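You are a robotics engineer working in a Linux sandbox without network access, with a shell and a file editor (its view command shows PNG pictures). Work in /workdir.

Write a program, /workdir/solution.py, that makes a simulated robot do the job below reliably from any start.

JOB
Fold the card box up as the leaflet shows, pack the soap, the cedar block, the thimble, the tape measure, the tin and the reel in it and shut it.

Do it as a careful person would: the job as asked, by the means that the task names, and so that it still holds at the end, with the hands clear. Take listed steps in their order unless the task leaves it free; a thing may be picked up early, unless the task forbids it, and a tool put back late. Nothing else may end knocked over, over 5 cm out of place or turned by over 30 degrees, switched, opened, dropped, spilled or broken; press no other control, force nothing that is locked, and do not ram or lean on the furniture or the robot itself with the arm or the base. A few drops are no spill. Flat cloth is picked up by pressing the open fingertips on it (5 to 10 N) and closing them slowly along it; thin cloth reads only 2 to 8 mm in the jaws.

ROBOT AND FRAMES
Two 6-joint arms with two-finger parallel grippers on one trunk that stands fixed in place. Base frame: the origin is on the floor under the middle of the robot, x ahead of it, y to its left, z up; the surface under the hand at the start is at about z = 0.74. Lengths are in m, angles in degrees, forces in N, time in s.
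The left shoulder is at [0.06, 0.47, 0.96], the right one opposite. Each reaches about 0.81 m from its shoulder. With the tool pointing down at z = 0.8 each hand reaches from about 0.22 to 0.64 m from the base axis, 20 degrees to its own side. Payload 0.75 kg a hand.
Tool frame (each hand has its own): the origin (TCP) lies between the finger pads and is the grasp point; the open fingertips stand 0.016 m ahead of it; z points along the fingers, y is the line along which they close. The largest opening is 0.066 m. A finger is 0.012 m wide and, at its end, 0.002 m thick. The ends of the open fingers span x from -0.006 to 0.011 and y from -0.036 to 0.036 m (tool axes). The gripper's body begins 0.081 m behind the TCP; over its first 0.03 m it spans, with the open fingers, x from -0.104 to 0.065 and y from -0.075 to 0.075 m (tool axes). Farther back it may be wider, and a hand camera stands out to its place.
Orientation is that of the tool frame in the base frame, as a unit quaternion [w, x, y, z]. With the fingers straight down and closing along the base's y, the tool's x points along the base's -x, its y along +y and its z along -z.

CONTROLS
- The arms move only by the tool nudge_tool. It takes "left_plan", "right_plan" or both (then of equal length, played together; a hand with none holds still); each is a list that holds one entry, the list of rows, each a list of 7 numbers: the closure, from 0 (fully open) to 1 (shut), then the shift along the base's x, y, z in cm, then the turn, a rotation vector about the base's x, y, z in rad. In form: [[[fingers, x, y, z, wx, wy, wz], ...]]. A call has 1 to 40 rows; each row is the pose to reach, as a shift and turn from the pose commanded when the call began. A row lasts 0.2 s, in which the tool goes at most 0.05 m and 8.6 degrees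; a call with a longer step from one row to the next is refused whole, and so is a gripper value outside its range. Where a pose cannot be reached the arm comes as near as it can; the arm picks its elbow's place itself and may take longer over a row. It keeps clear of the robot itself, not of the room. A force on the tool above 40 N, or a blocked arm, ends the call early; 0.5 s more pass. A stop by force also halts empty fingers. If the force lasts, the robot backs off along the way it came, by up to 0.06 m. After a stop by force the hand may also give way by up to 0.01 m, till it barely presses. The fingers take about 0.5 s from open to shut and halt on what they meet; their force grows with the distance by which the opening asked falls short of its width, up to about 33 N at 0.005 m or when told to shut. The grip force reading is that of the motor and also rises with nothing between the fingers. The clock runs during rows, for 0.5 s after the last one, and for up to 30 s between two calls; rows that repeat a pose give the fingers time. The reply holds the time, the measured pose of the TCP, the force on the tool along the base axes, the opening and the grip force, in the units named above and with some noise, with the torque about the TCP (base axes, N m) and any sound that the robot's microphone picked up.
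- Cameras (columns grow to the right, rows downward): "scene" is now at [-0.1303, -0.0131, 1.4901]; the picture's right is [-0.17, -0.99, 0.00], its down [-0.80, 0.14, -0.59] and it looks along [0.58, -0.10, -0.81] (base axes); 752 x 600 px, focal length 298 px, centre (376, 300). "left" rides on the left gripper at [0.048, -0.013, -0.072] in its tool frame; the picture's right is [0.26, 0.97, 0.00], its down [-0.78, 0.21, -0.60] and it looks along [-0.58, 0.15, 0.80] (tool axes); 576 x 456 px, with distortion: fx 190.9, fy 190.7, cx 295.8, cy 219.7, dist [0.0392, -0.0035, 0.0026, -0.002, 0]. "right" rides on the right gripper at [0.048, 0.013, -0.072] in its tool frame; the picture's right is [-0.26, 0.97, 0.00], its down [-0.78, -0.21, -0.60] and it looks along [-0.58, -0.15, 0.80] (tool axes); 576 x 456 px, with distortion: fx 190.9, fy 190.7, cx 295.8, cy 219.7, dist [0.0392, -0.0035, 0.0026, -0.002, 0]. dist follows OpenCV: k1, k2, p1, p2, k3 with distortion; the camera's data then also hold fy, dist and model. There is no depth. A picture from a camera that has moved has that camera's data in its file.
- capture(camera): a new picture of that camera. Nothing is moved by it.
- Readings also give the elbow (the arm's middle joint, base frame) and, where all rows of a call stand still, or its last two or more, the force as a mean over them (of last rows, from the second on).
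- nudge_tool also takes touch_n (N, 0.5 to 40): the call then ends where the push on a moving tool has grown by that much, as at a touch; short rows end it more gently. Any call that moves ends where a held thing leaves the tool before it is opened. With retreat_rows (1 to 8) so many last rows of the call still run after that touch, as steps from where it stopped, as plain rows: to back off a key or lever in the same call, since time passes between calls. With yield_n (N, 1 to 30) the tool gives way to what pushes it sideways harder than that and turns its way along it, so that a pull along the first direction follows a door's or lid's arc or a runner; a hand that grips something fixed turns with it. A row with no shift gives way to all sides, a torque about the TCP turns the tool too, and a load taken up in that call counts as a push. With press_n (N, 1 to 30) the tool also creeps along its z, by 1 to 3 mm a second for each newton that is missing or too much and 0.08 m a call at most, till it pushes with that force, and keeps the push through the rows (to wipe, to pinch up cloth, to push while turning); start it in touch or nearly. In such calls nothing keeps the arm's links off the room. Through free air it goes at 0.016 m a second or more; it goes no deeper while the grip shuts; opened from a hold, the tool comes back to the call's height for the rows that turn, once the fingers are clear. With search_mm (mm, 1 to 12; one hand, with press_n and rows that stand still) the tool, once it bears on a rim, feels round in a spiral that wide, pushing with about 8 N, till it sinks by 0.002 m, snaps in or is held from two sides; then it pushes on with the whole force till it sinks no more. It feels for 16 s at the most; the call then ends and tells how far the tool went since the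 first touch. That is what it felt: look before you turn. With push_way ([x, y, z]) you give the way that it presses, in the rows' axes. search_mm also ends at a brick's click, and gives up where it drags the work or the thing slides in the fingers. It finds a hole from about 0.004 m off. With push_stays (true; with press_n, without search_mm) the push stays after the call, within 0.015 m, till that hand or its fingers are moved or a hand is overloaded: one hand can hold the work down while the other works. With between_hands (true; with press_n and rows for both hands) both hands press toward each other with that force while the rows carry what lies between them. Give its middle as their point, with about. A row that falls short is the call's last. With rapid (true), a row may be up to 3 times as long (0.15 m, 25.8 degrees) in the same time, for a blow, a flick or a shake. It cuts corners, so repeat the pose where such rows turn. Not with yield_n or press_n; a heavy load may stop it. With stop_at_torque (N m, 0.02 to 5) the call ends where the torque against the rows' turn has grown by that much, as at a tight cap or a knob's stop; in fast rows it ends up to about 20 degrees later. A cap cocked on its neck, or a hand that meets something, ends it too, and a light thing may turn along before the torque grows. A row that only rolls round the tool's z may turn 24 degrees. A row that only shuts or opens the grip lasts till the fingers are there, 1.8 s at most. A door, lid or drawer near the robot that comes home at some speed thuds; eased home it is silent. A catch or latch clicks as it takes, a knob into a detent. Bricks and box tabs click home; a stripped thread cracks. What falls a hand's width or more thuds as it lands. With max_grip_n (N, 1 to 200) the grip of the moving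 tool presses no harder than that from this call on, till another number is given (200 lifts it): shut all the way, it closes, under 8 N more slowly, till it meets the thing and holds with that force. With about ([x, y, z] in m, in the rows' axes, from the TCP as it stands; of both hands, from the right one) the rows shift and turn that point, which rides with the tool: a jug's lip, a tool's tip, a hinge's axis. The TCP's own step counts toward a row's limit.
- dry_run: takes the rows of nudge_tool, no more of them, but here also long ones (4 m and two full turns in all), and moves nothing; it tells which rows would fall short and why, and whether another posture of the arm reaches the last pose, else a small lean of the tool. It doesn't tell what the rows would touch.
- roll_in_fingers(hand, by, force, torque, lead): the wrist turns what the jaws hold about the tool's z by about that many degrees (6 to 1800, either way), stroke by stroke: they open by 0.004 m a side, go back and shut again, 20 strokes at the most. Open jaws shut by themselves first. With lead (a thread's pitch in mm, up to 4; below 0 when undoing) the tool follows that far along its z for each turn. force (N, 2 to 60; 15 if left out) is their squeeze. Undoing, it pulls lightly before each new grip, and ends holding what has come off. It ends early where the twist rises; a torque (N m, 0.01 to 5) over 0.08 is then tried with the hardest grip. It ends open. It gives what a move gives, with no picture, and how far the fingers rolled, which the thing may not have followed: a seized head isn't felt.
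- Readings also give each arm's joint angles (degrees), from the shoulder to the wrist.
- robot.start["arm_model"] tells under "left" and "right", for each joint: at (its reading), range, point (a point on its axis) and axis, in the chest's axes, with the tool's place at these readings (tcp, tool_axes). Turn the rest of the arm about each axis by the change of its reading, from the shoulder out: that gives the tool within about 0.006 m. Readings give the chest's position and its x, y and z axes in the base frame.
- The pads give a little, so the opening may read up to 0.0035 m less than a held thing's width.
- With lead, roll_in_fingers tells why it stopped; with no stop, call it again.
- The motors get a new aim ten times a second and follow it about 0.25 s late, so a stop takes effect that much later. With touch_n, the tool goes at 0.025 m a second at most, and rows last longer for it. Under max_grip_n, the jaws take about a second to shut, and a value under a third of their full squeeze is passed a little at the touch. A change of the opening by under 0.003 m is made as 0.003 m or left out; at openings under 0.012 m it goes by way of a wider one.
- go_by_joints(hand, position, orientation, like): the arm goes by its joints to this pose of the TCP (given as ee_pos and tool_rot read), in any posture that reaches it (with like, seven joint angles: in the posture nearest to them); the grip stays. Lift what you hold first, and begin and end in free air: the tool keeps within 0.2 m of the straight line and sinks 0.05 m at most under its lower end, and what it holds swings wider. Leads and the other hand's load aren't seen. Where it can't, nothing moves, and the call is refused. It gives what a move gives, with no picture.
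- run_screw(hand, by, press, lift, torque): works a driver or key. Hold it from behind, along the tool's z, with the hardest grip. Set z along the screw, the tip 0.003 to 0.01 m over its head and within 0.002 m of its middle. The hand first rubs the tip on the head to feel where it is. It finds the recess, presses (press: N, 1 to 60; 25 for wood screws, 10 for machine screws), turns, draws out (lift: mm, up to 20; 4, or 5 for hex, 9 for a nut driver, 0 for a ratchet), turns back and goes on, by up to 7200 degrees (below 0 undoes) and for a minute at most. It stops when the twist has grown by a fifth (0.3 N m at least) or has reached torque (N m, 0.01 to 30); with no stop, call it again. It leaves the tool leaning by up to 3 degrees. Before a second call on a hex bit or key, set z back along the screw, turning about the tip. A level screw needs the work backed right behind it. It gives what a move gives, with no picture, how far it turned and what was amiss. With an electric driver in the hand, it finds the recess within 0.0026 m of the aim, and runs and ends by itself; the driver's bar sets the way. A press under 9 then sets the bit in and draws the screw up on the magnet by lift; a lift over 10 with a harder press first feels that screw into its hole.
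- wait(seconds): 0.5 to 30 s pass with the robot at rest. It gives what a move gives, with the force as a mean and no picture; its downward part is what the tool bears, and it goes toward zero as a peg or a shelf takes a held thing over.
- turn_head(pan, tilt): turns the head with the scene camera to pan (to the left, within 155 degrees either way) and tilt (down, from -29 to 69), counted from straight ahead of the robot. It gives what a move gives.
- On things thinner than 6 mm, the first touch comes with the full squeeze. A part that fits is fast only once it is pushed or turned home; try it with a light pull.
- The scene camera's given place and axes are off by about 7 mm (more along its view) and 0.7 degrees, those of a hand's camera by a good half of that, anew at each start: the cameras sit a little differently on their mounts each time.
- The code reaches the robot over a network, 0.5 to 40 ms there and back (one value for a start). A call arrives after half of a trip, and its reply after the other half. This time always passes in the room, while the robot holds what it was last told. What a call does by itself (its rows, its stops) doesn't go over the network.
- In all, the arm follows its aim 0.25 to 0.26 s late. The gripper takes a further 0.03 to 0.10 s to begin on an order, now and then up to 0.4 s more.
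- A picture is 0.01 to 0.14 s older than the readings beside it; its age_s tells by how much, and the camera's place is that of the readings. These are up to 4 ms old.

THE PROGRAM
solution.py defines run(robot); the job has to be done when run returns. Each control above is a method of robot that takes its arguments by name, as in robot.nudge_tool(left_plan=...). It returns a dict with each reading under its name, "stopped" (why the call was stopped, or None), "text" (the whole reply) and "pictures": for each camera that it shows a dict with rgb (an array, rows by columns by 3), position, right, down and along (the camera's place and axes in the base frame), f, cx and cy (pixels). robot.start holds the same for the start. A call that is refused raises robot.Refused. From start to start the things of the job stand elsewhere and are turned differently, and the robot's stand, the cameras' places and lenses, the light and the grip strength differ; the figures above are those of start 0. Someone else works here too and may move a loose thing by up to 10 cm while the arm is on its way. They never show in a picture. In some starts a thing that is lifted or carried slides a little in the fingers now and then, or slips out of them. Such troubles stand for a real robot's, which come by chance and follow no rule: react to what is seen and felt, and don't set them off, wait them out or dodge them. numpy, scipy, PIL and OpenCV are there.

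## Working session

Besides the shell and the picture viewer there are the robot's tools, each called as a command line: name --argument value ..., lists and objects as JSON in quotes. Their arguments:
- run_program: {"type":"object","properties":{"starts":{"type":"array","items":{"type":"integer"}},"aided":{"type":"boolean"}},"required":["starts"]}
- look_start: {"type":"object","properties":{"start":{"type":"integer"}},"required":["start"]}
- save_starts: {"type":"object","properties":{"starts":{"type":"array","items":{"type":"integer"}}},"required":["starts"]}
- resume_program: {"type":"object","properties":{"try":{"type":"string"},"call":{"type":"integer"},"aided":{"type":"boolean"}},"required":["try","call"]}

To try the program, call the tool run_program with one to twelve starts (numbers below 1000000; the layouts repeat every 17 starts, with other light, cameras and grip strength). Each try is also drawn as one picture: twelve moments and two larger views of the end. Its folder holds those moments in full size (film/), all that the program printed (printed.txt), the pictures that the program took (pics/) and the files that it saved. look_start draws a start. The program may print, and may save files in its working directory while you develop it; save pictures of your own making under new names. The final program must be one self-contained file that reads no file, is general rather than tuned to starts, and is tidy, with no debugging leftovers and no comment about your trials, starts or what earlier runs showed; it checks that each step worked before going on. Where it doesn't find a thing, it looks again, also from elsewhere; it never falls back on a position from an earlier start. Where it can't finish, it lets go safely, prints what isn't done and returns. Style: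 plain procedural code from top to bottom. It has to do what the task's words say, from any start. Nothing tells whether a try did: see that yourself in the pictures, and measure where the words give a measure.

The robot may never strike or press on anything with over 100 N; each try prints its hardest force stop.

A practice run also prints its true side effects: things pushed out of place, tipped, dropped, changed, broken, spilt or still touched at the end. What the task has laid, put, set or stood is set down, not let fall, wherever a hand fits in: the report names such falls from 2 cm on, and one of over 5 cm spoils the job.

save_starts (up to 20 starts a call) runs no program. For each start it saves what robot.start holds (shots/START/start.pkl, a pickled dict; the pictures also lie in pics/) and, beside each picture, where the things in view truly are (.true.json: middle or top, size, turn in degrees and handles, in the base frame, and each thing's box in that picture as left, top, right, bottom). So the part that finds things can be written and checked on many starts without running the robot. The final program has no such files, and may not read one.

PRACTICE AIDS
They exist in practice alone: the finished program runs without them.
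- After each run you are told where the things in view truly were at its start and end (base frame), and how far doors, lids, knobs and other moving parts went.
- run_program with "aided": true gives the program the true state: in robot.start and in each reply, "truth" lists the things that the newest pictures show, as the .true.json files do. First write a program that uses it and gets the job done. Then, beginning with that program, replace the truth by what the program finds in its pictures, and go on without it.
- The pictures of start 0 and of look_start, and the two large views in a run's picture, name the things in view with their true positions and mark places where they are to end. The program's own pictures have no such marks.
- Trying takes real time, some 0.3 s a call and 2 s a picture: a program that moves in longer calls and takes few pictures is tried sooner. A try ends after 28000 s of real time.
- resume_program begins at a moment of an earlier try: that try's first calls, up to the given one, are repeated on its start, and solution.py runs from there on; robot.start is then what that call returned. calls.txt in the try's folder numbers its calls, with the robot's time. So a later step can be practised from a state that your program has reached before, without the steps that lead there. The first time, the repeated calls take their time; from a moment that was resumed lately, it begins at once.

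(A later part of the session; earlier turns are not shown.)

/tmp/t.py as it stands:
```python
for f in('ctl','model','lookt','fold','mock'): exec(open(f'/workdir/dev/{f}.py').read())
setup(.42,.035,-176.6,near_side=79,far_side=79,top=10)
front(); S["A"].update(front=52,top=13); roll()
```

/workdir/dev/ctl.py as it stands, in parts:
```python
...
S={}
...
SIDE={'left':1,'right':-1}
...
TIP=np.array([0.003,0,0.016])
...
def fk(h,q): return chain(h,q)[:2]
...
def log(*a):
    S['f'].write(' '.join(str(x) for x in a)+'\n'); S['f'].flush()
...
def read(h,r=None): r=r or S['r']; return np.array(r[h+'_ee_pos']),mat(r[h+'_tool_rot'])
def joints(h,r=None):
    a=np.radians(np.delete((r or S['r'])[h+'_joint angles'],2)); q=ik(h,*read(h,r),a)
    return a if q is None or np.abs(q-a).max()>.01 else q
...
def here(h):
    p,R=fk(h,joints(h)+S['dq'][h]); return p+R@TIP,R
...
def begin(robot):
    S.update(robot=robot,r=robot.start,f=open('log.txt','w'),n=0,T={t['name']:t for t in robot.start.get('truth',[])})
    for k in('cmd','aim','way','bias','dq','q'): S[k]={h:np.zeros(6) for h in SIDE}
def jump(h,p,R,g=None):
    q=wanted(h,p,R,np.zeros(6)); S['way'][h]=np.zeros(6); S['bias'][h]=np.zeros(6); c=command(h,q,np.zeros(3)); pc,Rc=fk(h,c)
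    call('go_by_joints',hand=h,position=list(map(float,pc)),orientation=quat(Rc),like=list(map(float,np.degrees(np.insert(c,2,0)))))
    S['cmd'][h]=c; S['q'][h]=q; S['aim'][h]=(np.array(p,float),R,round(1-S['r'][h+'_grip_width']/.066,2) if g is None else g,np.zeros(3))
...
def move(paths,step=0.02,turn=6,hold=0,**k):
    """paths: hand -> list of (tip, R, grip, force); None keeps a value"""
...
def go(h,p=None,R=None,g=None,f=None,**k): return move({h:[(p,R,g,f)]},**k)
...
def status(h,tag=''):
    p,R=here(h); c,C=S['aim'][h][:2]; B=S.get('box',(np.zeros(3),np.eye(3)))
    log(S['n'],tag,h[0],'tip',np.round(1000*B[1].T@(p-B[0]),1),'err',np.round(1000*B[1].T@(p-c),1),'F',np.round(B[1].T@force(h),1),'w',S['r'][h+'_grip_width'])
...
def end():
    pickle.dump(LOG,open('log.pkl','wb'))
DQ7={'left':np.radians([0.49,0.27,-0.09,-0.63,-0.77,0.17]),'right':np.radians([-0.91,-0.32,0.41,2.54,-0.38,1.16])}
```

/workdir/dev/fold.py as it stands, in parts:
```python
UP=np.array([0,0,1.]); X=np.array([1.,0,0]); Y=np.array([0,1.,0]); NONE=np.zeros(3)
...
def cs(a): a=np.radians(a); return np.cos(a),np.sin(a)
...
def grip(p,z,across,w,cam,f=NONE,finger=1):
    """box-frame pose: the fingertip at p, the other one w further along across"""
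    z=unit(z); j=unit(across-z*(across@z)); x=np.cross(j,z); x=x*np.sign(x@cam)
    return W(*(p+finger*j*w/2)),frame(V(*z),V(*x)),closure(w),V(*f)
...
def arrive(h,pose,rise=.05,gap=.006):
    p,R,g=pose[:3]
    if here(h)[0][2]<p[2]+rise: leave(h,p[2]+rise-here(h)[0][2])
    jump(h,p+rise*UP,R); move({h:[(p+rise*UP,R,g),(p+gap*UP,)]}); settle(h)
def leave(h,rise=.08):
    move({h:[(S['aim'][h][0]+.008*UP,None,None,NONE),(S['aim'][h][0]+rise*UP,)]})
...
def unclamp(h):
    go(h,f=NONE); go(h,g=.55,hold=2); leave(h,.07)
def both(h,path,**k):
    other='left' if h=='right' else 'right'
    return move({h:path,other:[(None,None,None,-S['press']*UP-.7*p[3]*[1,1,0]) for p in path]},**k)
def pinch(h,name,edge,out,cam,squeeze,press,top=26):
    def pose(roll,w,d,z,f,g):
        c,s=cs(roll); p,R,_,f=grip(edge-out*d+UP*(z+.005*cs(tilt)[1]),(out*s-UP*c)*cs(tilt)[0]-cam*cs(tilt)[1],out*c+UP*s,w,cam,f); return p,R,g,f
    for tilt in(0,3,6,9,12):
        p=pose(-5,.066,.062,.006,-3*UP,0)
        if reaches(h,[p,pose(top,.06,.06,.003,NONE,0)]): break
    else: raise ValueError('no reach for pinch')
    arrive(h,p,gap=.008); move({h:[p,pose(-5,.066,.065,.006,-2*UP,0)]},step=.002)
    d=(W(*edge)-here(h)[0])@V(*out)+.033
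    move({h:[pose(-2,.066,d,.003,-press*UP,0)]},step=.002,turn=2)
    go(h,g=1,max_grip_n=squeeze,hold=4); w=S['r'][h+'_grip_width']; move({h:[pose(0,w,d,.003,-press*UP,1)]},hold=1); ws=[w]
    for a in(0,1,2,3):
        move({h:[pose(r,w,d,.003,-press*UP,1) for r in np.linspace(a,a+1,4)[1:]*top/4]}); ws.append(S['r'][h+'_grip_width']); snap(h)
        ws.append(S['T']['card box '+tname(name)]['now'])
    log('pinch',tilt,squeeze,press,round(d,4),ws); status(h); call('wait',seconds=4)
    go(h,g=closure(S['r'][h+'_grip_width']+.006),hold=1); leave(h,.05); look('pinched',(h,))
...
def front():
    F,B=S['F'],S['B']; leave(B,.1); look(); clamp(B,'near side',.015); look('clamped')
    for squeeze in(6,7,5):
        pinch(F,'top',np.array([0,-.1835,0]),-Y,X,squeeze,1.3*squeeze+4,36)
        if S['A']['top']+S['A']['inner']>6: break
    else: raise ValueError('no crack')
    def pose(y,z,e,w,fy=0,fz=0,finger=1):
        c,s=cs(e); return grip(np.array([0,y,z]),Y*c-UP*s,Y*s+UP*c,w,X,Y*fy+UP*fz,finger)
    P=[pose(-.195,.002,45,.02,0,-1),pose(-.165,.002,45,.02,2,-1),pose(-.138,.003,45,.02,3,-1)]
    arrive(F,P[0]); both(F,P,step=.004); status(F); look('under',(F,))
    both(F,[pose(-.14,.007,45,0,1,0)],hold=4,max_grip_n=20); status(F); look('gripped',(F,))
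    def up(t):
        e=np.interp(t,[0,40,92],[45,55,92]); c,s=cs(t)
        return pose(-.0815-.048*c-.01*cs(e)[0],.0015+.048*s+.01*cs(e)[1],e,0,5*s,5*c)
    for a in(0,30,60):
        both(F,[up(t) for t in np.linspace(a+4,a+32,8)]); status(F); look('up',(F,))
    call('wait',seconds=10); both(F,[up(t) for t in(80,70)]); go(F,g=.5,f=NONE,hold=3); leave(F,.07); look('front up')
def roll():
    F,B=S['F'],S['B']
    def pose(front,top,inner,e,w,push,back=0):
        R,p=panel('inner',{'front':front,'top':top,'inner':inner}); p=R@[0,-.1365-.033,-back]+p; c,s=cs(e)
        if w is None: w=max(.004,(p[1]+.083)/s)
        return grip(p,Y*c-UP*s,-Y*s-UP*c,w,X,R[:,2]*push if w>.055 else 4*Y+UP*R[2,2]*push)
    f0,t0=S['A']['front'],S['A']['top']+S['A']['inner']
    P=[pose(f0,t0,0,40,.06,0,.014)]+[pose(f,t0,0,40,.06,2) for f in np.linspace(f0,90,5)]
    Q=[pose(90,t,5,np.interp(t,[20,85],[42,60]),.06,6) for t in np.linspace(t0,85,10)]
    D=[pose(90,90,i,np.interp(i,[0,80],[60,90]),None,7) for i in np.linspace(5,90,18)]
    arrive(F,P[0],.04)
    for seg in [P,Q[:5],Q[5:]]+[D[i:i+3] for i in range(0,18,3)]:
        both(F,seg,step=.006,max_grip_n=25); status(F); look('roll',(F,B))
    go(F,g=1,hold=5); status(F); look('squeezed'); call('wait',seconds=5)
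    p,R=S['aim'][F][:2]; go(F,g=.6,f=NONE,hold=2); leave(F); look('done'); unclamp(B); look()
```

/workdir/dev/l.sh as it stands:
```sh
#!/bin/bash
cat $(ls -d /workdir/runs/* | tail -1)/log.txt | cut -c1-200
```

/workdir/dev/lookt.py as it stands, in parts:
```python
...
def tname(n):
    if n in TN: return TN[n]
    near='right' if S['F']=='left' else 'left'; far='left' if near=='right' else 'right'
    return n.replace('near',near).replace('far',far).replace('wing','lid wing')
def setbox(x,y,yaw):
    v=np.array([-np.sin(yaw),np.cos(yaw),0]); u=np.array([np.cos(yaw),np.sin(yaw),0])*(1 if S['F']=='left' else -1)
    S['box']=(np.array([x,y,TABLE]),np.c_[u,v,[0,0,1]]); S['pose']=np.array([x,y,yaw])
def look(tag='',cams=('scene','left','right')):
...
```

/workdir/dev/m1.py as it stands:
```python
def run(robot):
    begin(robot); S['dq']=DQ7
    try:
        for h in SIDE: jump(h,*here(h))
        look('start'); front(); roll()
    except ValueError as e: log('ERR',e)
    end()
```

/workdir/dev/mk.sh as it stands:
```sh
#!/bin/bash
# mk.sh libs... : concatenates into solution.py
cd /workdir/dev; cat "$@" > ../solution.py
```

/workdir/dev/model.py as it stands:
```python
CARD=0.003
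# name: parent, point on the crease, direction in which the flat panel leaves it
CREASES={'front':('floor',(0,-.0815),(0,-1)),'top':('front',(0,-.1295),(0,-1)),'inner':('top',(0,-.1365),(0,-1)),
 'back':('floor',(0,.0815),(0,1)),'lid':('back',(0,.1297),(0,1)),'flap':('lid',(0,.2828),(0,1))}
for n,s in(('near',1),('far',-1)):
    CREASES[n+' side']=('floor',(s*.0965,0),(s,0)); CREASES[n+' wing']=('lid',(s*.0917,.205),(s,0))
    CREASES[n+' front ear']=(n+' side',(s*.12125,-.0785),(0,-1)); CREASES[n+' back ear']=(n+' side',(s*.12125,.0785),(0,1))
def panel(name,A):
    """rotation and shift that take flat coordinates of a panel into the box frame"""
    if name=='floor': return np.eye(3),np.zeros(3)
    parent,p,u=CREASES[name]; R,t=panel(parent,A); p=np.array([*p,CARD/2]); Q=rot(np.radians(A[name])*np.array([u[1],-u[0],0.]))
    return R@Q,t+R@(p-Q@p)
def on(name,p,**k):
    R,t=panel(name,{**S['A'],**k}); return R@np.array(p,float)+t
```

resume_program --try "036_start7" --call 199 --aided true

```text
start 7: the program ran to its end; ended at 316 s after 9 calls; force stops 0; side effects: none; picture: runs/037_start7/film.png
truly, at the start (base frame, m): card box middle [0.451, 0.01, 0.741], turned -174.0 degrees; soap middle [0.57, 0.316, 0.75], turned -145.0 degrees; card box inside top [0.451, 0.009, 0.743], turned -174.0 degrees; cedar block middle [0.404, -0.362, 0.749], turned -159.0 degrees; thimble middle [0.612, -0.432, 0.751], turned -69.0 degrees; tape measure middle [0.283, -0.286, 0.748], turned -47.0 degrees; tin middle [0.456, 0.268, 0.749], turned 136.0 degrees; reel middle [0.378, 0.354, 0.752], turned -112.0 degrees; card box inner wall middle [0.434, 0.17, 0.741], turned to 0.0 degrees (shut 90.0, open 0.0); card box wall top middle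 [0.437, 0.143, 0.741], turned to -0.0 degrees (shut 90.0, open 0.0); card box front wall middle [0.44, 0.116, 0.741], turned to -0.0 degrees (shut 90.0, open 0.0); card box right front ear middle [0.32, 0.104, 0.741], turned to -0.0 degrees (shut 90.0, open 0.0); card box right side middle [0.331, -0.003, 0.741], turned to 0.0 degrees (shut 90.0, open 0.0); card box left front ear middle [0.559, 0.13, 0.741], turned to -0.0 degrees (shut 90.0, open 0.0); card box right back ear middle [0.343, -0.107, 0.741], turned to 0.0 degrees (shut 90.0, open 0.0); card box left side middle [0.571, 0.024, 0.741], turned to 0.0 degrees (shut 90.0, open 0.0)
truly, at the end (base frame, m): card box middle [0.417, 0.034, 0.742], turned -180.0 degrees; soap middle [0.57, 0.316, 0.75], turned -145.0 degrees; card box inside top [0.417, 0.033, 0.743], turned -180.0 degrees; cedar block middle [0.404, -0.362, 0.749], turned -159.0 degrees; thimble middle [0.612, -0.432, 0.751], turned -69.0 degrees; tape measure middle [0.283, -0.286, 0.748], turned -47.0 degrees; tin middle [0.456, 0.268, 0.749], turned 136.0 degrees; reel middle [0.378, 0.354, 0.752], turned -112.0 degrees; card box left front ear middle [0.492, 0.115, 0.773], turned to 85.4 degrees (shut 90.0, open 0.0); card box front wall middle [0.417, 0.14, 0.742], turned to 0.0 degrees (shut 90.0, open 0.0); card box wall top middle [0.416, 0.167, 0.742], turned to 0.1 degrees (shut 90.0, open 0.0); card box inner wall middle [0.416, 0.194, 0.742], turned to -0.0 degrees (shut 90.0, open 0.0); card box left side middle [0.521, 0.035, 0.765], turned to 73.1 degrees (shut 90.0, open 0.0); card box right front ear middle [0.341, 0.112, 0.773], turned to 89.4 degrees (shut 90.0, open 0.0); card box right back ear middle [0.339, -0.046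, 0.773], turned to 86.6 degrees (shut 90.0, open 0.0); card box left back ear middle [0.496, -0.046, 0.772], turned to 85.1 degrees (shut 90.0, open 0.0)
truly, parts that move: card box inner wall turns from 90 (shut) to 0 (open) degrees: 0 at the start, 0 to 0 on the way, -0 at the end; card box wall top turns from 90 (shut) to 0 (open) degrees: -0 at the start, -0 to 0.1 on the way, 0.1 at the end; card box front wall turns from 90 (shut) to 0 (open) degrees: -0 at the start, -0 to 0.1 on the way, 0 at the end; card box right front ear turns from 90 (shut) to 0 (open) degrees: -0 at the start, -1.2 to 149.8 on the way, 89.4 at the end; card box right side turns from 90 (shut) to 0 (open) degrees: 0 at the start, 0 to 80.1 on the way, 71.7 at the end; card box left front ear turns from 90 (shut) to 0 (open) degrees: -0 at the start, -0 to 143.6 on the way, 85.4 at the end; card box right back ear turns from 90 (shut) to 0 (open) degrees: 0 at the start, -1.2 to 145.6 on the way, 86.6 at the end; card box left side turns from 90 (shut) to 0 (open) degrees: 0 at the start, 0 to 78.8 on the way, 73.1 at the end
```

```bash
/workdir/dev/l.sh | grep -v chose | sed 's/nBE [0-9?]*; //;s/fBE [0-9?]* //' | awk 'NR<12 || NR>18'
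```

```text
5 start | fS 73; fFE 85; | 0.4173 0.0343 -179.7 0.742 0
9  | nFE 89; fS 73; fFE 85; | 0.4172 0.0343 -179.7 0.742 0
ERR no way to reach
```

```bash
cd /workdir; sed -i "s/look('start'); front(); roll()/look('start'); S['A']['near side']=72; front(); roll()/" dev/m1.py; dev/mk.sh ctl.py model.py lookt.py fold.py m1.py
```

```text
(no output)
```

resume_program --try "036_start7" --call 199 --aided true

```text
start 7: the program ran to its end; ended at 448 s after 121 calls; force stops 0; side effects: none; picture: runs/038_start7/film.png
truly, at the start (base frame, m): card box middle [0.451, 0.01, 0.741], turned -174.0 degrees; soap middle [0.57, 0.316, 0.75], turned -145.0 degrees; card box inside top [0.451, 0.009, 0.743], turned -174.0 degrees; cedar block middle [0.404, -0.362, 0.749], turned -159.0 degrees; thimble middle [0.612, -0.432, 0.751], turned -69.0 degrees; tape measure middle [0.283, -0.286, 0.748], turned -47.0 degrees; tin middle [0.456, 0.268, 0.749], turned 136.0 degrees; reel middle [0.378, 0.354, 0.752], turned -112.0 degrees; card box inner wall middle [0.434, 0.17, 0.741], turned to 0.0 degrees (shut 90.0, open 0.0); card box wall top middle [0.437, 0.143, 0.741], turned to -0.0 degrees (shut 90.0, open 0.0); card box front wall middle [0.44, 0.116, 0.741], turned to -0.0 degrees (shut 90.0, open 0.0); card box right front ear middle [0.32, 0.104, 0.741], turned to -0.0 degrees (shut 90.0, open 0.0); card box right side middle [0.331, -0.003, 0.741], turned to 0.0 degrees (shut 90.0, open 0.0); card box left front ear middle [0.559, 0.13, 0.741], turned to -0.0 degrees (shut 90.0, open 0.0); card box right back ear middle [0.343, -0.107, 0.741], turned to 0.0 degrees (shut 90.0, open 0.0); card box left side middle [0.571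, 0.024, 0.741], turned to 0.0 degrees (shut 90.0, open 0.0)
truly, at the end (base frame, m): card box middle [0.424, 0.031, 0.742], turned 179.0 degrees; soap middle [0.57, 0.316, 0.75], turned -145.0 degrees; card box inside top [0.424, 0.029, 0.743], turned 179.0 degrees; cedar block middle [0.404, -0.362, 0.749], turned -159.0 degrees; tape measure middle [0.283, -0.286, 0.748], turned -47.0 degrees; tin middle [0.456, 0.268, 0.749], turned 136.0 degrees; reel middle [0.378, 0.354, 0.752], turned -112.0 degrees; card box inner wall middle [0.426, 0.121, 0.796], turned to 65.6 degrees (shut 90.0, open 0.0); card box right side middle [0.324, 0.033, 0.765], turned to 80.9 degrees (shut 90.0, open 0.0); card box wall top middle [0.426, 0.142, 0.783], turned to 37.4 degrees (shut 90.0, open 0.0); card box right back ear middle [0.349, -0.047, 0.769], turned to 86.6 degrees (shut 90.0, open 0.0); card box front wall middle [0.426, 0.127, 0.761], turned to 52.1 degrees (shut 90.0, open 0.0); card box left front ear middle [0.498, 0.11, 0.771], turned to 85.4 degrees (shut 90.0, open 0.0); card box right front ear middle [0.354, 0.111, 0.77], turned to 89.4 degrees (shut 90.0, open 0.0); card box left side middle [0.525, 0.029, 0.765], turned to 79.1 degrees (shut 90.0, open 0.0); card box back wall middle [0.422, -0.075, 0.742], turned to -0.1 degrees (shut 90.0, open 0.0)
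truly, parts that move: card box inner wall turns from 90 (shut) to 0 (open) degrees: 0 at the start, -4.8 to 112.5 on the way, 65.6 at the end; card box wall top turns from 90 (shut) to 0 (open) degrees: -0 at the start, -0 to 72.3 on the way, 37.4 at the end; card box front wall turns from 90 (shut) to 0 (open) degrees: -0 at the start, -0 to 90.7 on the way, 52.1 at the end; card box right front ear turns from 90 (shut) to 0 (open) degrees: -0 at the start, -0 to 95.9 on the way, 89.4 at the end; card box right side turns from 90 (shut) to 0 (open) degrees: 0 at the start, 0 to 92 on the way, 80.9 at the end; card box left front ear turns from 90 (shut) to 0 (open) degrees: -0 at the start, -0 to 110.6 on the way, 85.4 at the end; card box right back ear turns from 90 (shut) to 0 (open) degrees: 0 at the start, 0 to 86.6 on the way, 86.6 at the end; card box left side turns from 90 (shut) to 0 (open) degrees: 0 at the start, 0 to 91.9 on the way, 79.1 at the end
```

```bash
/workdir/dev/l.sh | grep -v chose | sed 's/nBE [0-9?]*; //;s/fBE [0-9?]* //' | awk 'NR>4 && (NR<8 || NR>17)'
```

```text
pinch 0 6 11.8 0.065 [0.0625, 0.0618, 7.3, 0.0611, 13.0, 0.0599, 21.2, 0.0429, 3.7]
33  l tip [   2.4 -138.    15.3] err [ 2.4  5.8 -6. ] F [-0.6  0.4  5.2] w 0.0429
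37 pinched | top 4; nS 92; nFE 89; fS 73?; fFE 85; | 0.4150 0.0367 -178.8 0.741 0
66 up | front 64; top 10; inner -3; nS 92; nFE 89; fS 73?; fFE 85; | 0.4158 0.0372 -178.9 0.746 2
67  l tip [  0.5 -77.   58.1] err [ 0.5  2.5 -1.4] F [ 1.8 -7.7 -0.9] w 0.0022
68 up | front 90; top 6; inner -4; nS 92; nFE 90; fS 73?; fFE 91; | 0.4174 0.0350 180.1 0.746 2
75 front up | front 51; top 14; nS 92; nFE 89; fS 73?; fFE 85; | 0.4179 0.0347 180.0 0.741 0
79  l tip [  1.5 -90.7  65.3] err [ 1.5  1.3 -0.2] F [ 2.5 -2.3  1. ] w 0.0596
81 roll | front 88; top 18; inner 3; nS 92; nFE 90; fS 73?; fFE 90; | 0.4178 0.0347 179.9 0.741 0
82  l tip [  4.7 -71.7  55.8] err [ 4.7  2.8 -0.9] F [ 2.3 -3.5  4.5] w 0.0599
84 roll | front 91; top 40; inner 12; nS 92; nFE 92; fS 73?; fFE 102; | 0.4178 0.0348 180.0 0.741 0
85  l tip [  4.5 -65.1  35. ] err [ 4.5  2.3 -1.6] F [ 3.9 -2.4  7.2] w 0.0603
87 roll | front 90; top 66; inner 26; nS 92; nFE 92; fS 86; fFE 111; | 0.4178 0.0349 179.9 0.741 0
88  l tip [  4.4 -60.8  33.4] err [4.4 1.6 0.2] F [ 5.  -8.   9.4] w 0.0451
90 roll | front 90; top 72; inner 33; nS 92; nFE 90; fS 91; fFE 109; | 0.4178 0.0349 179.9 0.741 0
91  l tip [  2.9 -60.6  31.2] err [2.9 3.3 3.3] F [ 3.5 -8.  12. ] w 0.0411
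93 roll | front 90; top 67; inner 48; nS 92; nFE 90; fS 92; fFE 106; | 0.4183 0.0335 179.5 0.741 0
94  l tip [  3.4 -64.8  26.6] err [2.4 3.  3.2] F [ 3.5 -6.2  7.5] w 0.0344
96 roll | front 91; top 64; inner 67; nS 92; nFE 96; fS 91; fFE 96; | 0.4182 0.0333 179.5 0.741 0
STOP 97 stopped in row 3 (left hand): the held thing left the tool; the commanded pose is now the measured one
   ! 97 stopped in row 3 (left hand): the held thing left the tool; the commanded pose is now the measured one
97  l tip [  3.1 -68.8  22.9] err [0. 0. 0.] F [ 1.2 -0.7  1.8] w 0.0259
99 roll | front 90; top 67; inner 80; nS 92; nFE 90; fS 88; fFE 90; | 0.4182 0.0333 179.4 0.741 0
STOP 100 stopped in row 4 (left hand): the held thing left the tool; the commanded pose is now the measured one
   ! 100 stopped in row 4 (left hand): the held thing left the tool; the commanded pose is now the measured one
100  l tip [ -1.6 -69.   25.3] err [0. 0. 0.] F [0.1 0.4 1.7] w 0.0192
102 roll | front 88; top 66; inner 93; nS 92; nFE 90; fS 87; fFE 89; | 0.4216 0.0297 178.2 0.742 0
STOP 103 stopped in row 4 (left hand): the held thing left the tool; the commanded pose is now the measured one
   ! 103 stopped in row 4 (left hand): the held thing left the tool; the commanded pose is now the measured one
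103  l tip [  4.3 -76.4  25.9] err [0. 0. 0.] F [ 0.4 -0.2  0.5] w 0.0107
105 roll | front 90; top 67; inner 109; nS 92; nFE 90; fS 88; fFE 90; | 0.4212 0.0298 178.8 0.742 0
106  l tip [  2.7 -77.1  26.3] err [-0.4 -0.7  0.4] F [ 0.4 -2.2 -2.9] w 0.0085
109 squeezed | front 90; top 68; inner 112; nS 92; nFE 90?; fS 88; fFE 90?; | 0.4223 0.0300 178.9 0.742 0
115 done | front 52; top 37; inner 66; nS 92; nFE 90; fS 79; fFE 86; | 0.4233 0.0299 178.8 0.743 1
121  | front 52; top 37; inner 66; nS 81; nFE 89; fS 79; fFE 85; | 0.4240 0.0309 178.8 0.742 0
```

```bash
cd /workdir; python3 - <<'E'
s=open('dev/fold.py').read()
a=s.index('def roll(')
s=s[:a]+'''def roll():
    F,B=S['F'],S['B']
    def pose(front,top,inner,r,e,w,push,pull=0,back=0):
        R,p=panel('inner',{'front':front,'top':top,'inner':inner}); p=R@[0,-.1365-r,-back]+p; c,s=cs(e); f=R[:,2]*push-R[:,1]*pull
        if w is None: w=max(.004,(p[1]+.083)/s); f[1]=4
        return grip(p,Y*c-UP*s,-Y*s-UP*c,w,X,f)
    f0,t0=S['A']['front'],S['A']['top']+S['A']['inner']
    P=[pose(f0,t0,0,.018,35,.04,0,0,.016)]+[pose(f,t0,0,.018,35,.04,3) for f in np.linspace(f0,90,5)]
    Q=[pose(90,t,0,.018,np.interp(t,[20,85],[38,60]),.045,10) for t in np.linspace(t0,92,10)]
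    D=[pose(90,92,i,np.interp(i,[0,88],[.018,.036]),np.interp(i,[0,80],[60,90]),None,10,5) for i in np.linspace(5,88,18)]
    arrive(F,P[0],.04)
    for seg in [P,Q[:5],Q[5:]]+[D[i:i+3] for i in range(0,18,3)]:
        both(F,seg,step=.006,max_grip_n=25); status(F); look('roll',(F,B))
    go(F,g=1,hold=5); status(F); look('squeezed')
    for f in(10,20):
        go(F,f=-f*UP,hold=3); status(F); look('down',(F,B))
    go(F,g=.6,f=NONE,hold=2); leave(F); look('done'); unclamp(B); look()
'''
open('dev/fold.py','w').write(s)
open('dev/m1.py','w').write('''def run(robot):
    begin(robot); S['dq']=DQ7
    try:
        for h in SIDE: jump(h,*here(h))
        look('start'); S['A']['near side']=72; front(); roll()
    except ValueError as e: log('ERR',e)
    end()
''')
E
dev/mk.sh ctl.py model.py lookt.py fold.py m1.py; cd /tmp; python3 /tmp/t.py 2>&1 | tail -25
```

```text
   chose 30
```

resume_program --try "036_start7" --call 199 --aided true

```text
start 7: the program ran to its end; ended at 406 s after 76 calls; force stops 0; side effects: care box right side is still touched; picture: runs/039_start7/film.png
truly, at the start (base frame, m): card box middle [0.451, 0.01, 0.741], turned -174.0 degrees; soap middle [0.57, 0.316, 0.75], turned -145.0 degrees; card box inside top [0.451, 0.009, 0.743], turned -174.0 degrees; cedar block middle [0.404, -0.362, 0.749], turned -159.0 degrees; thimble middle [0.612, -0.432, 0.751], turned -69.0 degrees; tape measure middle [0.283, -0.286, 0.748], turned -47.0 degrees; tin middle [0.456, 0.268, 0.749], turned 136.0 degrees; reel middle [0.378, 0.354, 0.752], turned -112.0 degrees; card box inner wall middle [0.434, 0.17, 0.741], turned to 0.0 degrees (shut 90.0, open 0.0); card box wall top middle [0.437, 0.143, 0.741],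 turned to -0.0 degrees (shut 90.0, open 0.0); card box front wall middle [0.44, 0.116, 0.741], turned to -0.0 degrees (shut 90.0, open 0.0); card box right front ear middle [0.32, 0.104, 0.741], turned to -0.0 degrees (shut 90.0, open 0.0); card box right side middle [0.331, -0.003, 0.741], turned to 0.0 degrees (shut 90.0, open 0.0); card box left front ear middle [0.559, 0.13, 0.741], turned to -0.0 degrees (shut 90.0, open 0.0); card box right back ear middle [0.343, -0.107, 0.741], turned to 0.0 degrees (shut 90.0, open 0.0); card box left side middle [0.571, 0.024, 0.741], turned to 0.0 degrees (shut 90.0, open 0.0)
truly, at the end (base frame, m): card box middle [0.416, 0.037, 0.741], turned -179.0 degrees; soap middle [0.57, 0.316, 0.75], turned -145.0 degrees; card box inside top [0.416, 0.035, 0.743], turned -179.0 degrees; cedar block middle [0.404, -0.362, 0.749], turned -159.0 degrees; thimble middle [0.612, -0.432, 0.751], turned -69.0 degrees; tape measure middle [0.283, -0.286, 0.748], turned -47.0 degrees; tin middle [0.456, 0.268, 0.749], turned 136.0 degrees; reel middle [0.378, 0.354, 0.752], turned -112.0 degrees; card box right side middle [0.32, 0.035, 0.766], turned to 91.9 degrees (shut 90.0, open 0.0); card box right back ear middle [0.348, -0.044, 0.765], turned to 86.6 degrees (shut 90.0, open 0.0); card box wall top middle [0.413, 0.17, 0.742], turned to 0.1 degrees (shut 90.0, open 0.0); card box inner wall middle [0.412, 0.197, 0.742], turned to 0.0 degrees (shut 90.0, open 0.0); card box front wall middle [0.413, 0.142, 0.741], turned to -0.0 degrees (shut 90.0, open 0.0); card box right front ear middle [0.348, 0.114, 0.765], turned to 89.3 degrees (shut 90.0, open 0.0); card box left front ear middle [0.49, 0.119, 0.773], turned to 85.4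 degrees (shut 90.0, open 0.0); card box back wall middle [0.418, -0.069, 0.741], turned to 0.0 degrees (shut 90.0, open 0.0)
truly, parts that move: card box inner wall turns from 90 (shut) to 0 (open) degrees: 0 at the start, -0.1 to 6.5 on the way, 0 at the end; card box wall top turns from 90 (shut) to 0 (open) degrees: -0 at the start, -0 to 7.2 on the way, 0.1 at the end; card box front wall turns from 90 (shut) to 0 (open) degrees: -0 at the start, -0 to 0.2 on the way, -0 at the end; card box right front ear turns from 90 (shut) to 0 (open) degrees: -0 at the start, -0 to 89.4 on the way, 89.3 at the end; card box right side turns from 90 (shut) to 0 (open) degrees: 0 at the start, 0 to 92 on the way, 91.9 at the end; card box left front ear turns from 90 (shut) to 0 (open) degrees: -0 at the start, -0 to 85.4 on the way, 85.4 at the end; card box right back ear turns from 90 (shut) to 0 (open) degrees: 0 at the start, 0 to 86.6 on the way, 86.6 at the end; card box left side turns from 90 (shut) to 0 (open) degrees: 0 at the start, 0 to 73.1 on the way, 73.1 at the end
```

```bash
/workdir/dev/l.sh | grep -v chose | sed 's/nBE [0-9?]*; //;s/fBE [0-9?]* //' | awk '/pinch /{print} /front up/{p=1} p' | cut -c1-130
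```

```text
pinch 0 6 11.8 0.0654 [0.0629, 0.0622, 7.2, 0.0477, 0.1, 0.0314, 0.1, 0.0122, 0.0]
pinch 0 7 13.1 0.065 [0.0625, 0.0618, 7.2, 0.0429, 0.0, 0.0215, 0.0, 0.0, 0.0]
pinch 0 5 10.5 0.0645 [0.0607, 0.0599, 7.2, 0.0396, 0.1, 0.0229, 0.1, 0.0, 0.1]
```

```bash
cd /workdir; cat > /tmp/t2.py <<'E'
import glob
for f in('ctl','model','lookt'): exec(open(f'/workdir/dev/{f}.py').read())
S['F']='left'
for run in('031','032','035','036','038','039'):
    L=pickle.load(open(glob.glob(f'/workdir/runs/{run}*/log.pkl')[0],'rb')); T={}; line=[]
    for e in L:
        T.update({t['name']:t for t in e['truth']})
        if e['cam']!='left' or e['tag']!='' or abs(e['r']['left_grip_width']-.058)>.008: 
            if line: print(run,*line); line=[]
            continue
        b=T['card box']; setbox(*b['centre'][:2],np.radians(b['yaw'])); S['A']={n:T.get('card box '+tname(n),{}).get('now',0) for n in CREASES}
        p,R=fk('left',joints('left',e['r'])+DQ7['left']); w=e['r']['left_grip_width']
        c=S['box'][1].T@(p+R@TIP-S['box'][0]); j=S['box'][1].T@R[:,1]
        if c[2]>.04: continue
        name='inner' if c[1]<-.1 else 'near side' if c[0]>0 else 'far side'; u=np.array([*CREASES[name][2],0]); j*=np.sign(j@u)
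        Rp,t=panel(name,S['A']); o=Rp.T@(c+j*w/2-t); i=c-j*w/2
        line.append('| %s%.0f roll%.0f in%.1f n%.1f zi%.1f'%(name[0],S['A'][name]+S['A']['top']*(name=='inner'),np.degrees(np.arcsin(j[2])),1000*(o@u-(.1835 if name=='inner' else .145)),1000*o[2],1000*i[2]))
    if line: print(run,*line)
E
python3 /tmp/t2.py
```

```text
031 | n10 roll6 in-2.8 n0.1 zi2.0 | n18 roll12 in-3.0 n0.7 zi2.2
032 | n10 roll6 in-1.4 n-0.2 zi2.1 | n17 roll12 in-2.0 n-0.2 zi1.8
032 | f11 roll6 in-1.4 n-1.2 zi1.6
032 | f13 roll6 in-1.4 n-2.4 zi1.6 | f21 roll12 in-1.6 n-2.2 zi1.8 | f15 roll19 in-2.9 n7.1 zi2.0
035 | i14 roll9 in-3.6 n-0.2 zi1.7 | i25 roll18 in-3.5 n0.1 zi2.0 | i35 roll27 in-3.8 n0.7 zi2.1 | i43 roll35 in-3.8 n1.1 zi2.9
036 | i14 roll9 in-2.8 n-0.3 zi1.7 | i25 roll18 in-3.4 n0.3 zi2.1
036 | i15 roll9 in-3.4 n-1.1 zi1.8 | i26 roll18 in-3.4 n-0.9 zi1.9 | i36 roll26 in-3.6 n-0.4 zi2.0 | i46 roll35 in-3.4 n0.1 zi2.6
038 | i14 roll9 in-2.5 n-0.4 zi1.8 | i25 roll18 in-2.6 n0.2 zi2.2 | i36 roll26 in-2.8 n0.6 zi2.4
038 | i16 roll9 in-3.5 n-2.7 zi1.7 | i26 roll17 in-4.0 n-1.9 zi2.0 | i36 roll26 in-3.6 n-1.8 zi2.3 | i46 roll35 in-4.1 n-1.4 zi2.8
039 | i14 roll9 in-3.1 n0.2 zi2.0
039 | i14 roll9 in-2.6 n-0.0 zi1.8
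039 | i14 roll9 in-3.5 n0.3 zi2.0
```

```bash
cd /workdir; python3 - <<'E'
s=open('dev/fold.py').read()
s=s.replace("w=S['r'][h+'_grip_width']; move({h:[pose(0,w,d,.003,-press*UP,1)]},hold=1); ws=[w]","w=S['r'][h+'_grip_width']; move({h:[pose(-4,w,d,.003,-(press+10)*UP,1)]},hold=2); status(h,'sunk'); w=S['r'][h+'_grip_width']; move({h:[pose(0,w,d,.003,-press*UP,1)]},turn=2); ws=[w]")
s=s.replace("for squeeze in(6,7,5)","for squeeze in(7,8,6)")
open('dev/fold.py','w').write(s)
E
dev/mk.sh ctl.py model.py lookt.py fold.py m1.py; sed -i "s/for run in(.*/import sys\nfor run in sys.argv[1:]:/" /tmp/t2.py; cp /tmp/t2.py dev/pn.py
```

```text
(no output)
```

resume_program --try "036_start7" --call 199 --aided true

```text
start 7: the program ran to its end; ended at 418 s after 111 calls; force stops 0; side effects: none; picture: runs/040_start7/film.png
truly, at the start (base frame, m): card box middle [0.451, 0.01, 0.741], turned -174.0 degrees; soap middle [0.57, 0.316, 0.75], turned -145.0 degrees; card box inside top [0.451, 0.009, 0.743], turned -174.0 degrees; cedar block middle [0.404, -0.362, 0.749], turned -159.0 degrees; thimble middle [0.612, -0.432, 0.751], turned -69.0 degrees; tape measure middle [0.283, -0.286, 0.748], turned -47.0 degrees; tin middle [0.456, 0.268, 0.749], turned 136.0 degrees; reel middle [0.378, 0.354, 0.752], turned -112.0 degrees; card box inner wall middle [0.434, 0.17, 0.741], turned to 0.0 degrees (shut 90.0, open 0.0); card box wall top middle [0.437, 0.143, 0.741], turned to -0.0 degrees (shut 90.0, open 0.0); card box front wall middle [0.44, 0.116, 0.741], turned to -0.0 degrees (shut 90.0, open 0.0); card box right front ear middle [0.32, 0.104, 0.741], turned to -0.0 degrees (shut 90.0, open 0.0); card box right side middle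 [0.331, -0.003, 0.741], turned to 0.0 degrees (shut 90.0, open 0.0); card box left front ear middle [0.559, 0.13, 0.741], turned to -0.0 degrees (shut 90.0, open 0.0); card box right back ear middle [0.343, -0.107, 0.741], turned to 0.0 degrees (shut 90.0, open 0.0); card box left side middle [0.571, 0.024, 0.741], turned to 0.0 degrees (shut 90.0, open 0.0)
truly, at the end (base frame, m): card box middle [0.42, 0.011, 0.742], turned 179.0 degrees; soap middle [0.57, 0.316, 0.75], turned -145.0 degrees; card box inside top [0.42, 0.01, 0.743], turned 179.0 degrees; cedar block middle [0.404, -0.362, 0.749], turned -159.0 degrees; tape measure middle [0.283, -0.286, 0.748], turned -47.0 degrees; tin middle [0.456, 0.268, 0.749], turned 136.0 degrees; reel middle [0.378, 0.354, 0.752], turned -112.0 degrees; card box inner wall middle [0.423, 0.136, 0.806], turned to 14.8 degrees (shut 90.0, open 0.0); card box wall top middle [0.422, 0.125, 0.782], turned to 1.3 degrees (shut 90.0, open 0.0); card box right side middle [0.32, 0.013, 0.765], turned to 80.9 degrees (shut 90.0, open 0.0); card box front wall middle [0.422, 0.108, 0.76], turned to 51.4 degrees (shut 90.0, open 0.0); card box right back ear middle [0.345, -0.067, 0.769], turned to 86.5 degrees (shut 90.0, open 0.0); card box left front ear middle [0.497, 0.091, 0.773], turned to 85.3 degrees (shut 90.0, open 0.0); card box right front ear middle [0.35, 0.091, 0.77], turned to 89.3 degrees (shut 90.0, open 0.0); card box left side middle [0.524, 0.009, 0.765], turned to 73.1 degrees (shut 90.0, open 0.0); card box back wall middle [0.418, -0.094, 0.742], turned to 0.0 degrees (shut 90.0, open 0.0)
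truly, parts that move: card box inner wall turns from 90 (shut) to 0 (open) degrees: 0 at the start, -0.1 to 34 on the way, 14.8 at the end; card box wall top turns from 90 (shut) to 0 (open) degrees: -0 at the start, -4.3 to 9.3 on the way, 1.3 at the end; card box front wall turns from 90 (shut) to 0 (open) degrees: -0 at the start, -0.1 to 90.6 on the way, 51.4 at the end; card box right front ear turns from 90 (shut) to 0 (open) degrees: -0 at the start, -0 to 90.1 on the way, 89.3 at the end; card box right side turns from 90 (shut) to 0 (open) degrees: 0 at the start, 0 to 92 on the way, 80.9 at the end; card box left front ear turns from 90 (shut) to 0 (open) degrees: -0 at the start, -0 to 90.4 on the way, 85.3 at the end; card box right back ear turns from 90 (shut) to 0 (open) degrees: 0 at the start, 0 to 86.6 on the way, 86.5 at the end; card box left side turns from 90 (shut) to 0 (open) degrees: 0 at the start, 0 to 73.1 on the way, 73.1 at the end
```

```bash
cd /workdir; python3 dev/pn.py 040; dev/l.sh | grep -v chose | sed 's/nBE [0-9?]*; //;s/fBE [0-9?]* //' | awk '/pinch |sunk/{print} /front up/{p=1} p' | cut -c1-130
```

```text
25 sunk l tip [   0.3 -157.3    0.2] err [ 0.3 -6.4 -0.6] F [ 0.8 -3.1 17.4] w 0.0481
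pinch 0 7 13.1 0.064 [0.0481, 0.047, 3.9, 0.047, 8.6, 0.0466, 9.2, 0.0462, 9.2]
59 front up | front 51; inner 14; nS 92; nFE 89; fS 73?; fFE 85; | 0.4179 0.0327 179.5 0.741 0
64  l tip [  0.6 -85.3  61.3] err [0.6 2.9 3.6] F [ 2.4 -4.6  4.7] w 0.0392
66 roll | front 70; inner 13; nS 92; nFE 89; fS 73?; fFE 85; | 0.4191 0.0316 178.7 0.741 0
67  l tip [  6.7 -73.7  59.1] err [4.5 7.6 7.2] F [ 0.1 -1.9  0.7] w 0.0448
69 roll | front 80; inner 13; nS 92; nFE 89; fS 73?; fFE 86; | 0.4192 0.0319 178.8 0.741 0
70  l tip [  8.3 -82.8  27.8] err [  6.1  -6.1 -11.1] F [ 1.9 -1.6  0.1] w 0.0448
72 roll | front 51; inner 13; nS 92; nFE 89; fS 73?; fFE 86; | 0.4193 0.0320 178.8 0.741 0
73  l tip [  7.7 -73.4  26.8] err [  5.5  -4.3 -11.3] F [ 1.1 -4.9  1.9] w 0.0322
75 roll | front 73; inner 13; nS 92; nFE 89; fS 73?; fFE 86; | 0.4193 0.0321 178.8 0.741 0
76  l tip [  8.3 -72.4  22.5] err [  6.1  -3.7 -10.4] F [ 0.8 -4.5  1. ] w 0.0318
78 roll | front 72; inner 13; nS 92; nFE 89; fS 73?; fFE 86; | 0.4193 0.0320 178.8 0.741 0
79  l tip [  8.5 -72.7  19.2] err [ 6.3 -3.3 -8.2] F [ 1.6 -4.7  1.2] w 0.0296
81 roll | front 74; inner 13; nS 92; nFE 89; fS 73?; fFE 86; | 0.4192 0.0320 178.8 0.741 0
82  l tip [  8.  -73.2  15. ] err [ 5.9 -1.8 -7.1] F [ 2.4 -5.2  1.4] w 0.0248
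84 roll | front 77; inner 13; nS 92; nFE 89; fS 73; fFE 86; | 0.4192 0.0320 178.8 0.741 0
85  l tip [  7.7 -74.9  12.8] err [ 5.5 -0.5 -4.5] F [ 3.5 -6.1  2. ] w 0.0192
87 roll | front 82; inner 13; nS 92; nFE 89; fS 73; fFE 87; | 0.4192 0.0318 178.8 0.741 0
88  l tip [  6.6 -76.9  11. ] err [ 4.4  1.9 -2.3] F [-0.1 -2.1  8.1] w 0.0111
90 roll | front 87; inner 14; nS 92; nFE 90; fS 73; fFE 89; | 0.4192 0.0318 178.6 0.741 0
91  l tip [  5.7 -79.4  11.6] err [ 3.3 -0.5 -1.7] F [-0.6 -3.8  7.7] w 0.0022
94 squeezed | front 89; top -4; inner 12; nS 92; nFE 90; fS 73?; fFE 89; | 0.4198 0.0302 178.2 0.741 0
95  l tip [  6.9 -81.   11.6] err [ 3.2 -0.6 -1.7] F [ 1.  -0.4  8.6] w 0.0022
97 down | front 89; top -2; inner 11; nS 92; nFE 90; fS 73?; fFE 89; | 0.4198 0.0303 178.2 0.741 0
98  l tip [  6.8 -81.   11.5] err [ 3.1 -0.6 -1.8] F [ 0.4  0.1 19.5] w 0.0022
100 down | front 88; top -2; inner 11; nS 92; nFE 90; fS 73?; fFE 89; | 0.4198 0.0302 178.2 0.741 0
105 done | front 75; top 2; inner 15; nS 92; nFE 89; fS 73?; fFE 85; | 0.4199 0.0307 178.2 0.741 0
111  | front 51; inner 15; nS 81; nFE 89; fS 73; fFE 85; | 0.4200 0.0114 178.9 0.742 0
```

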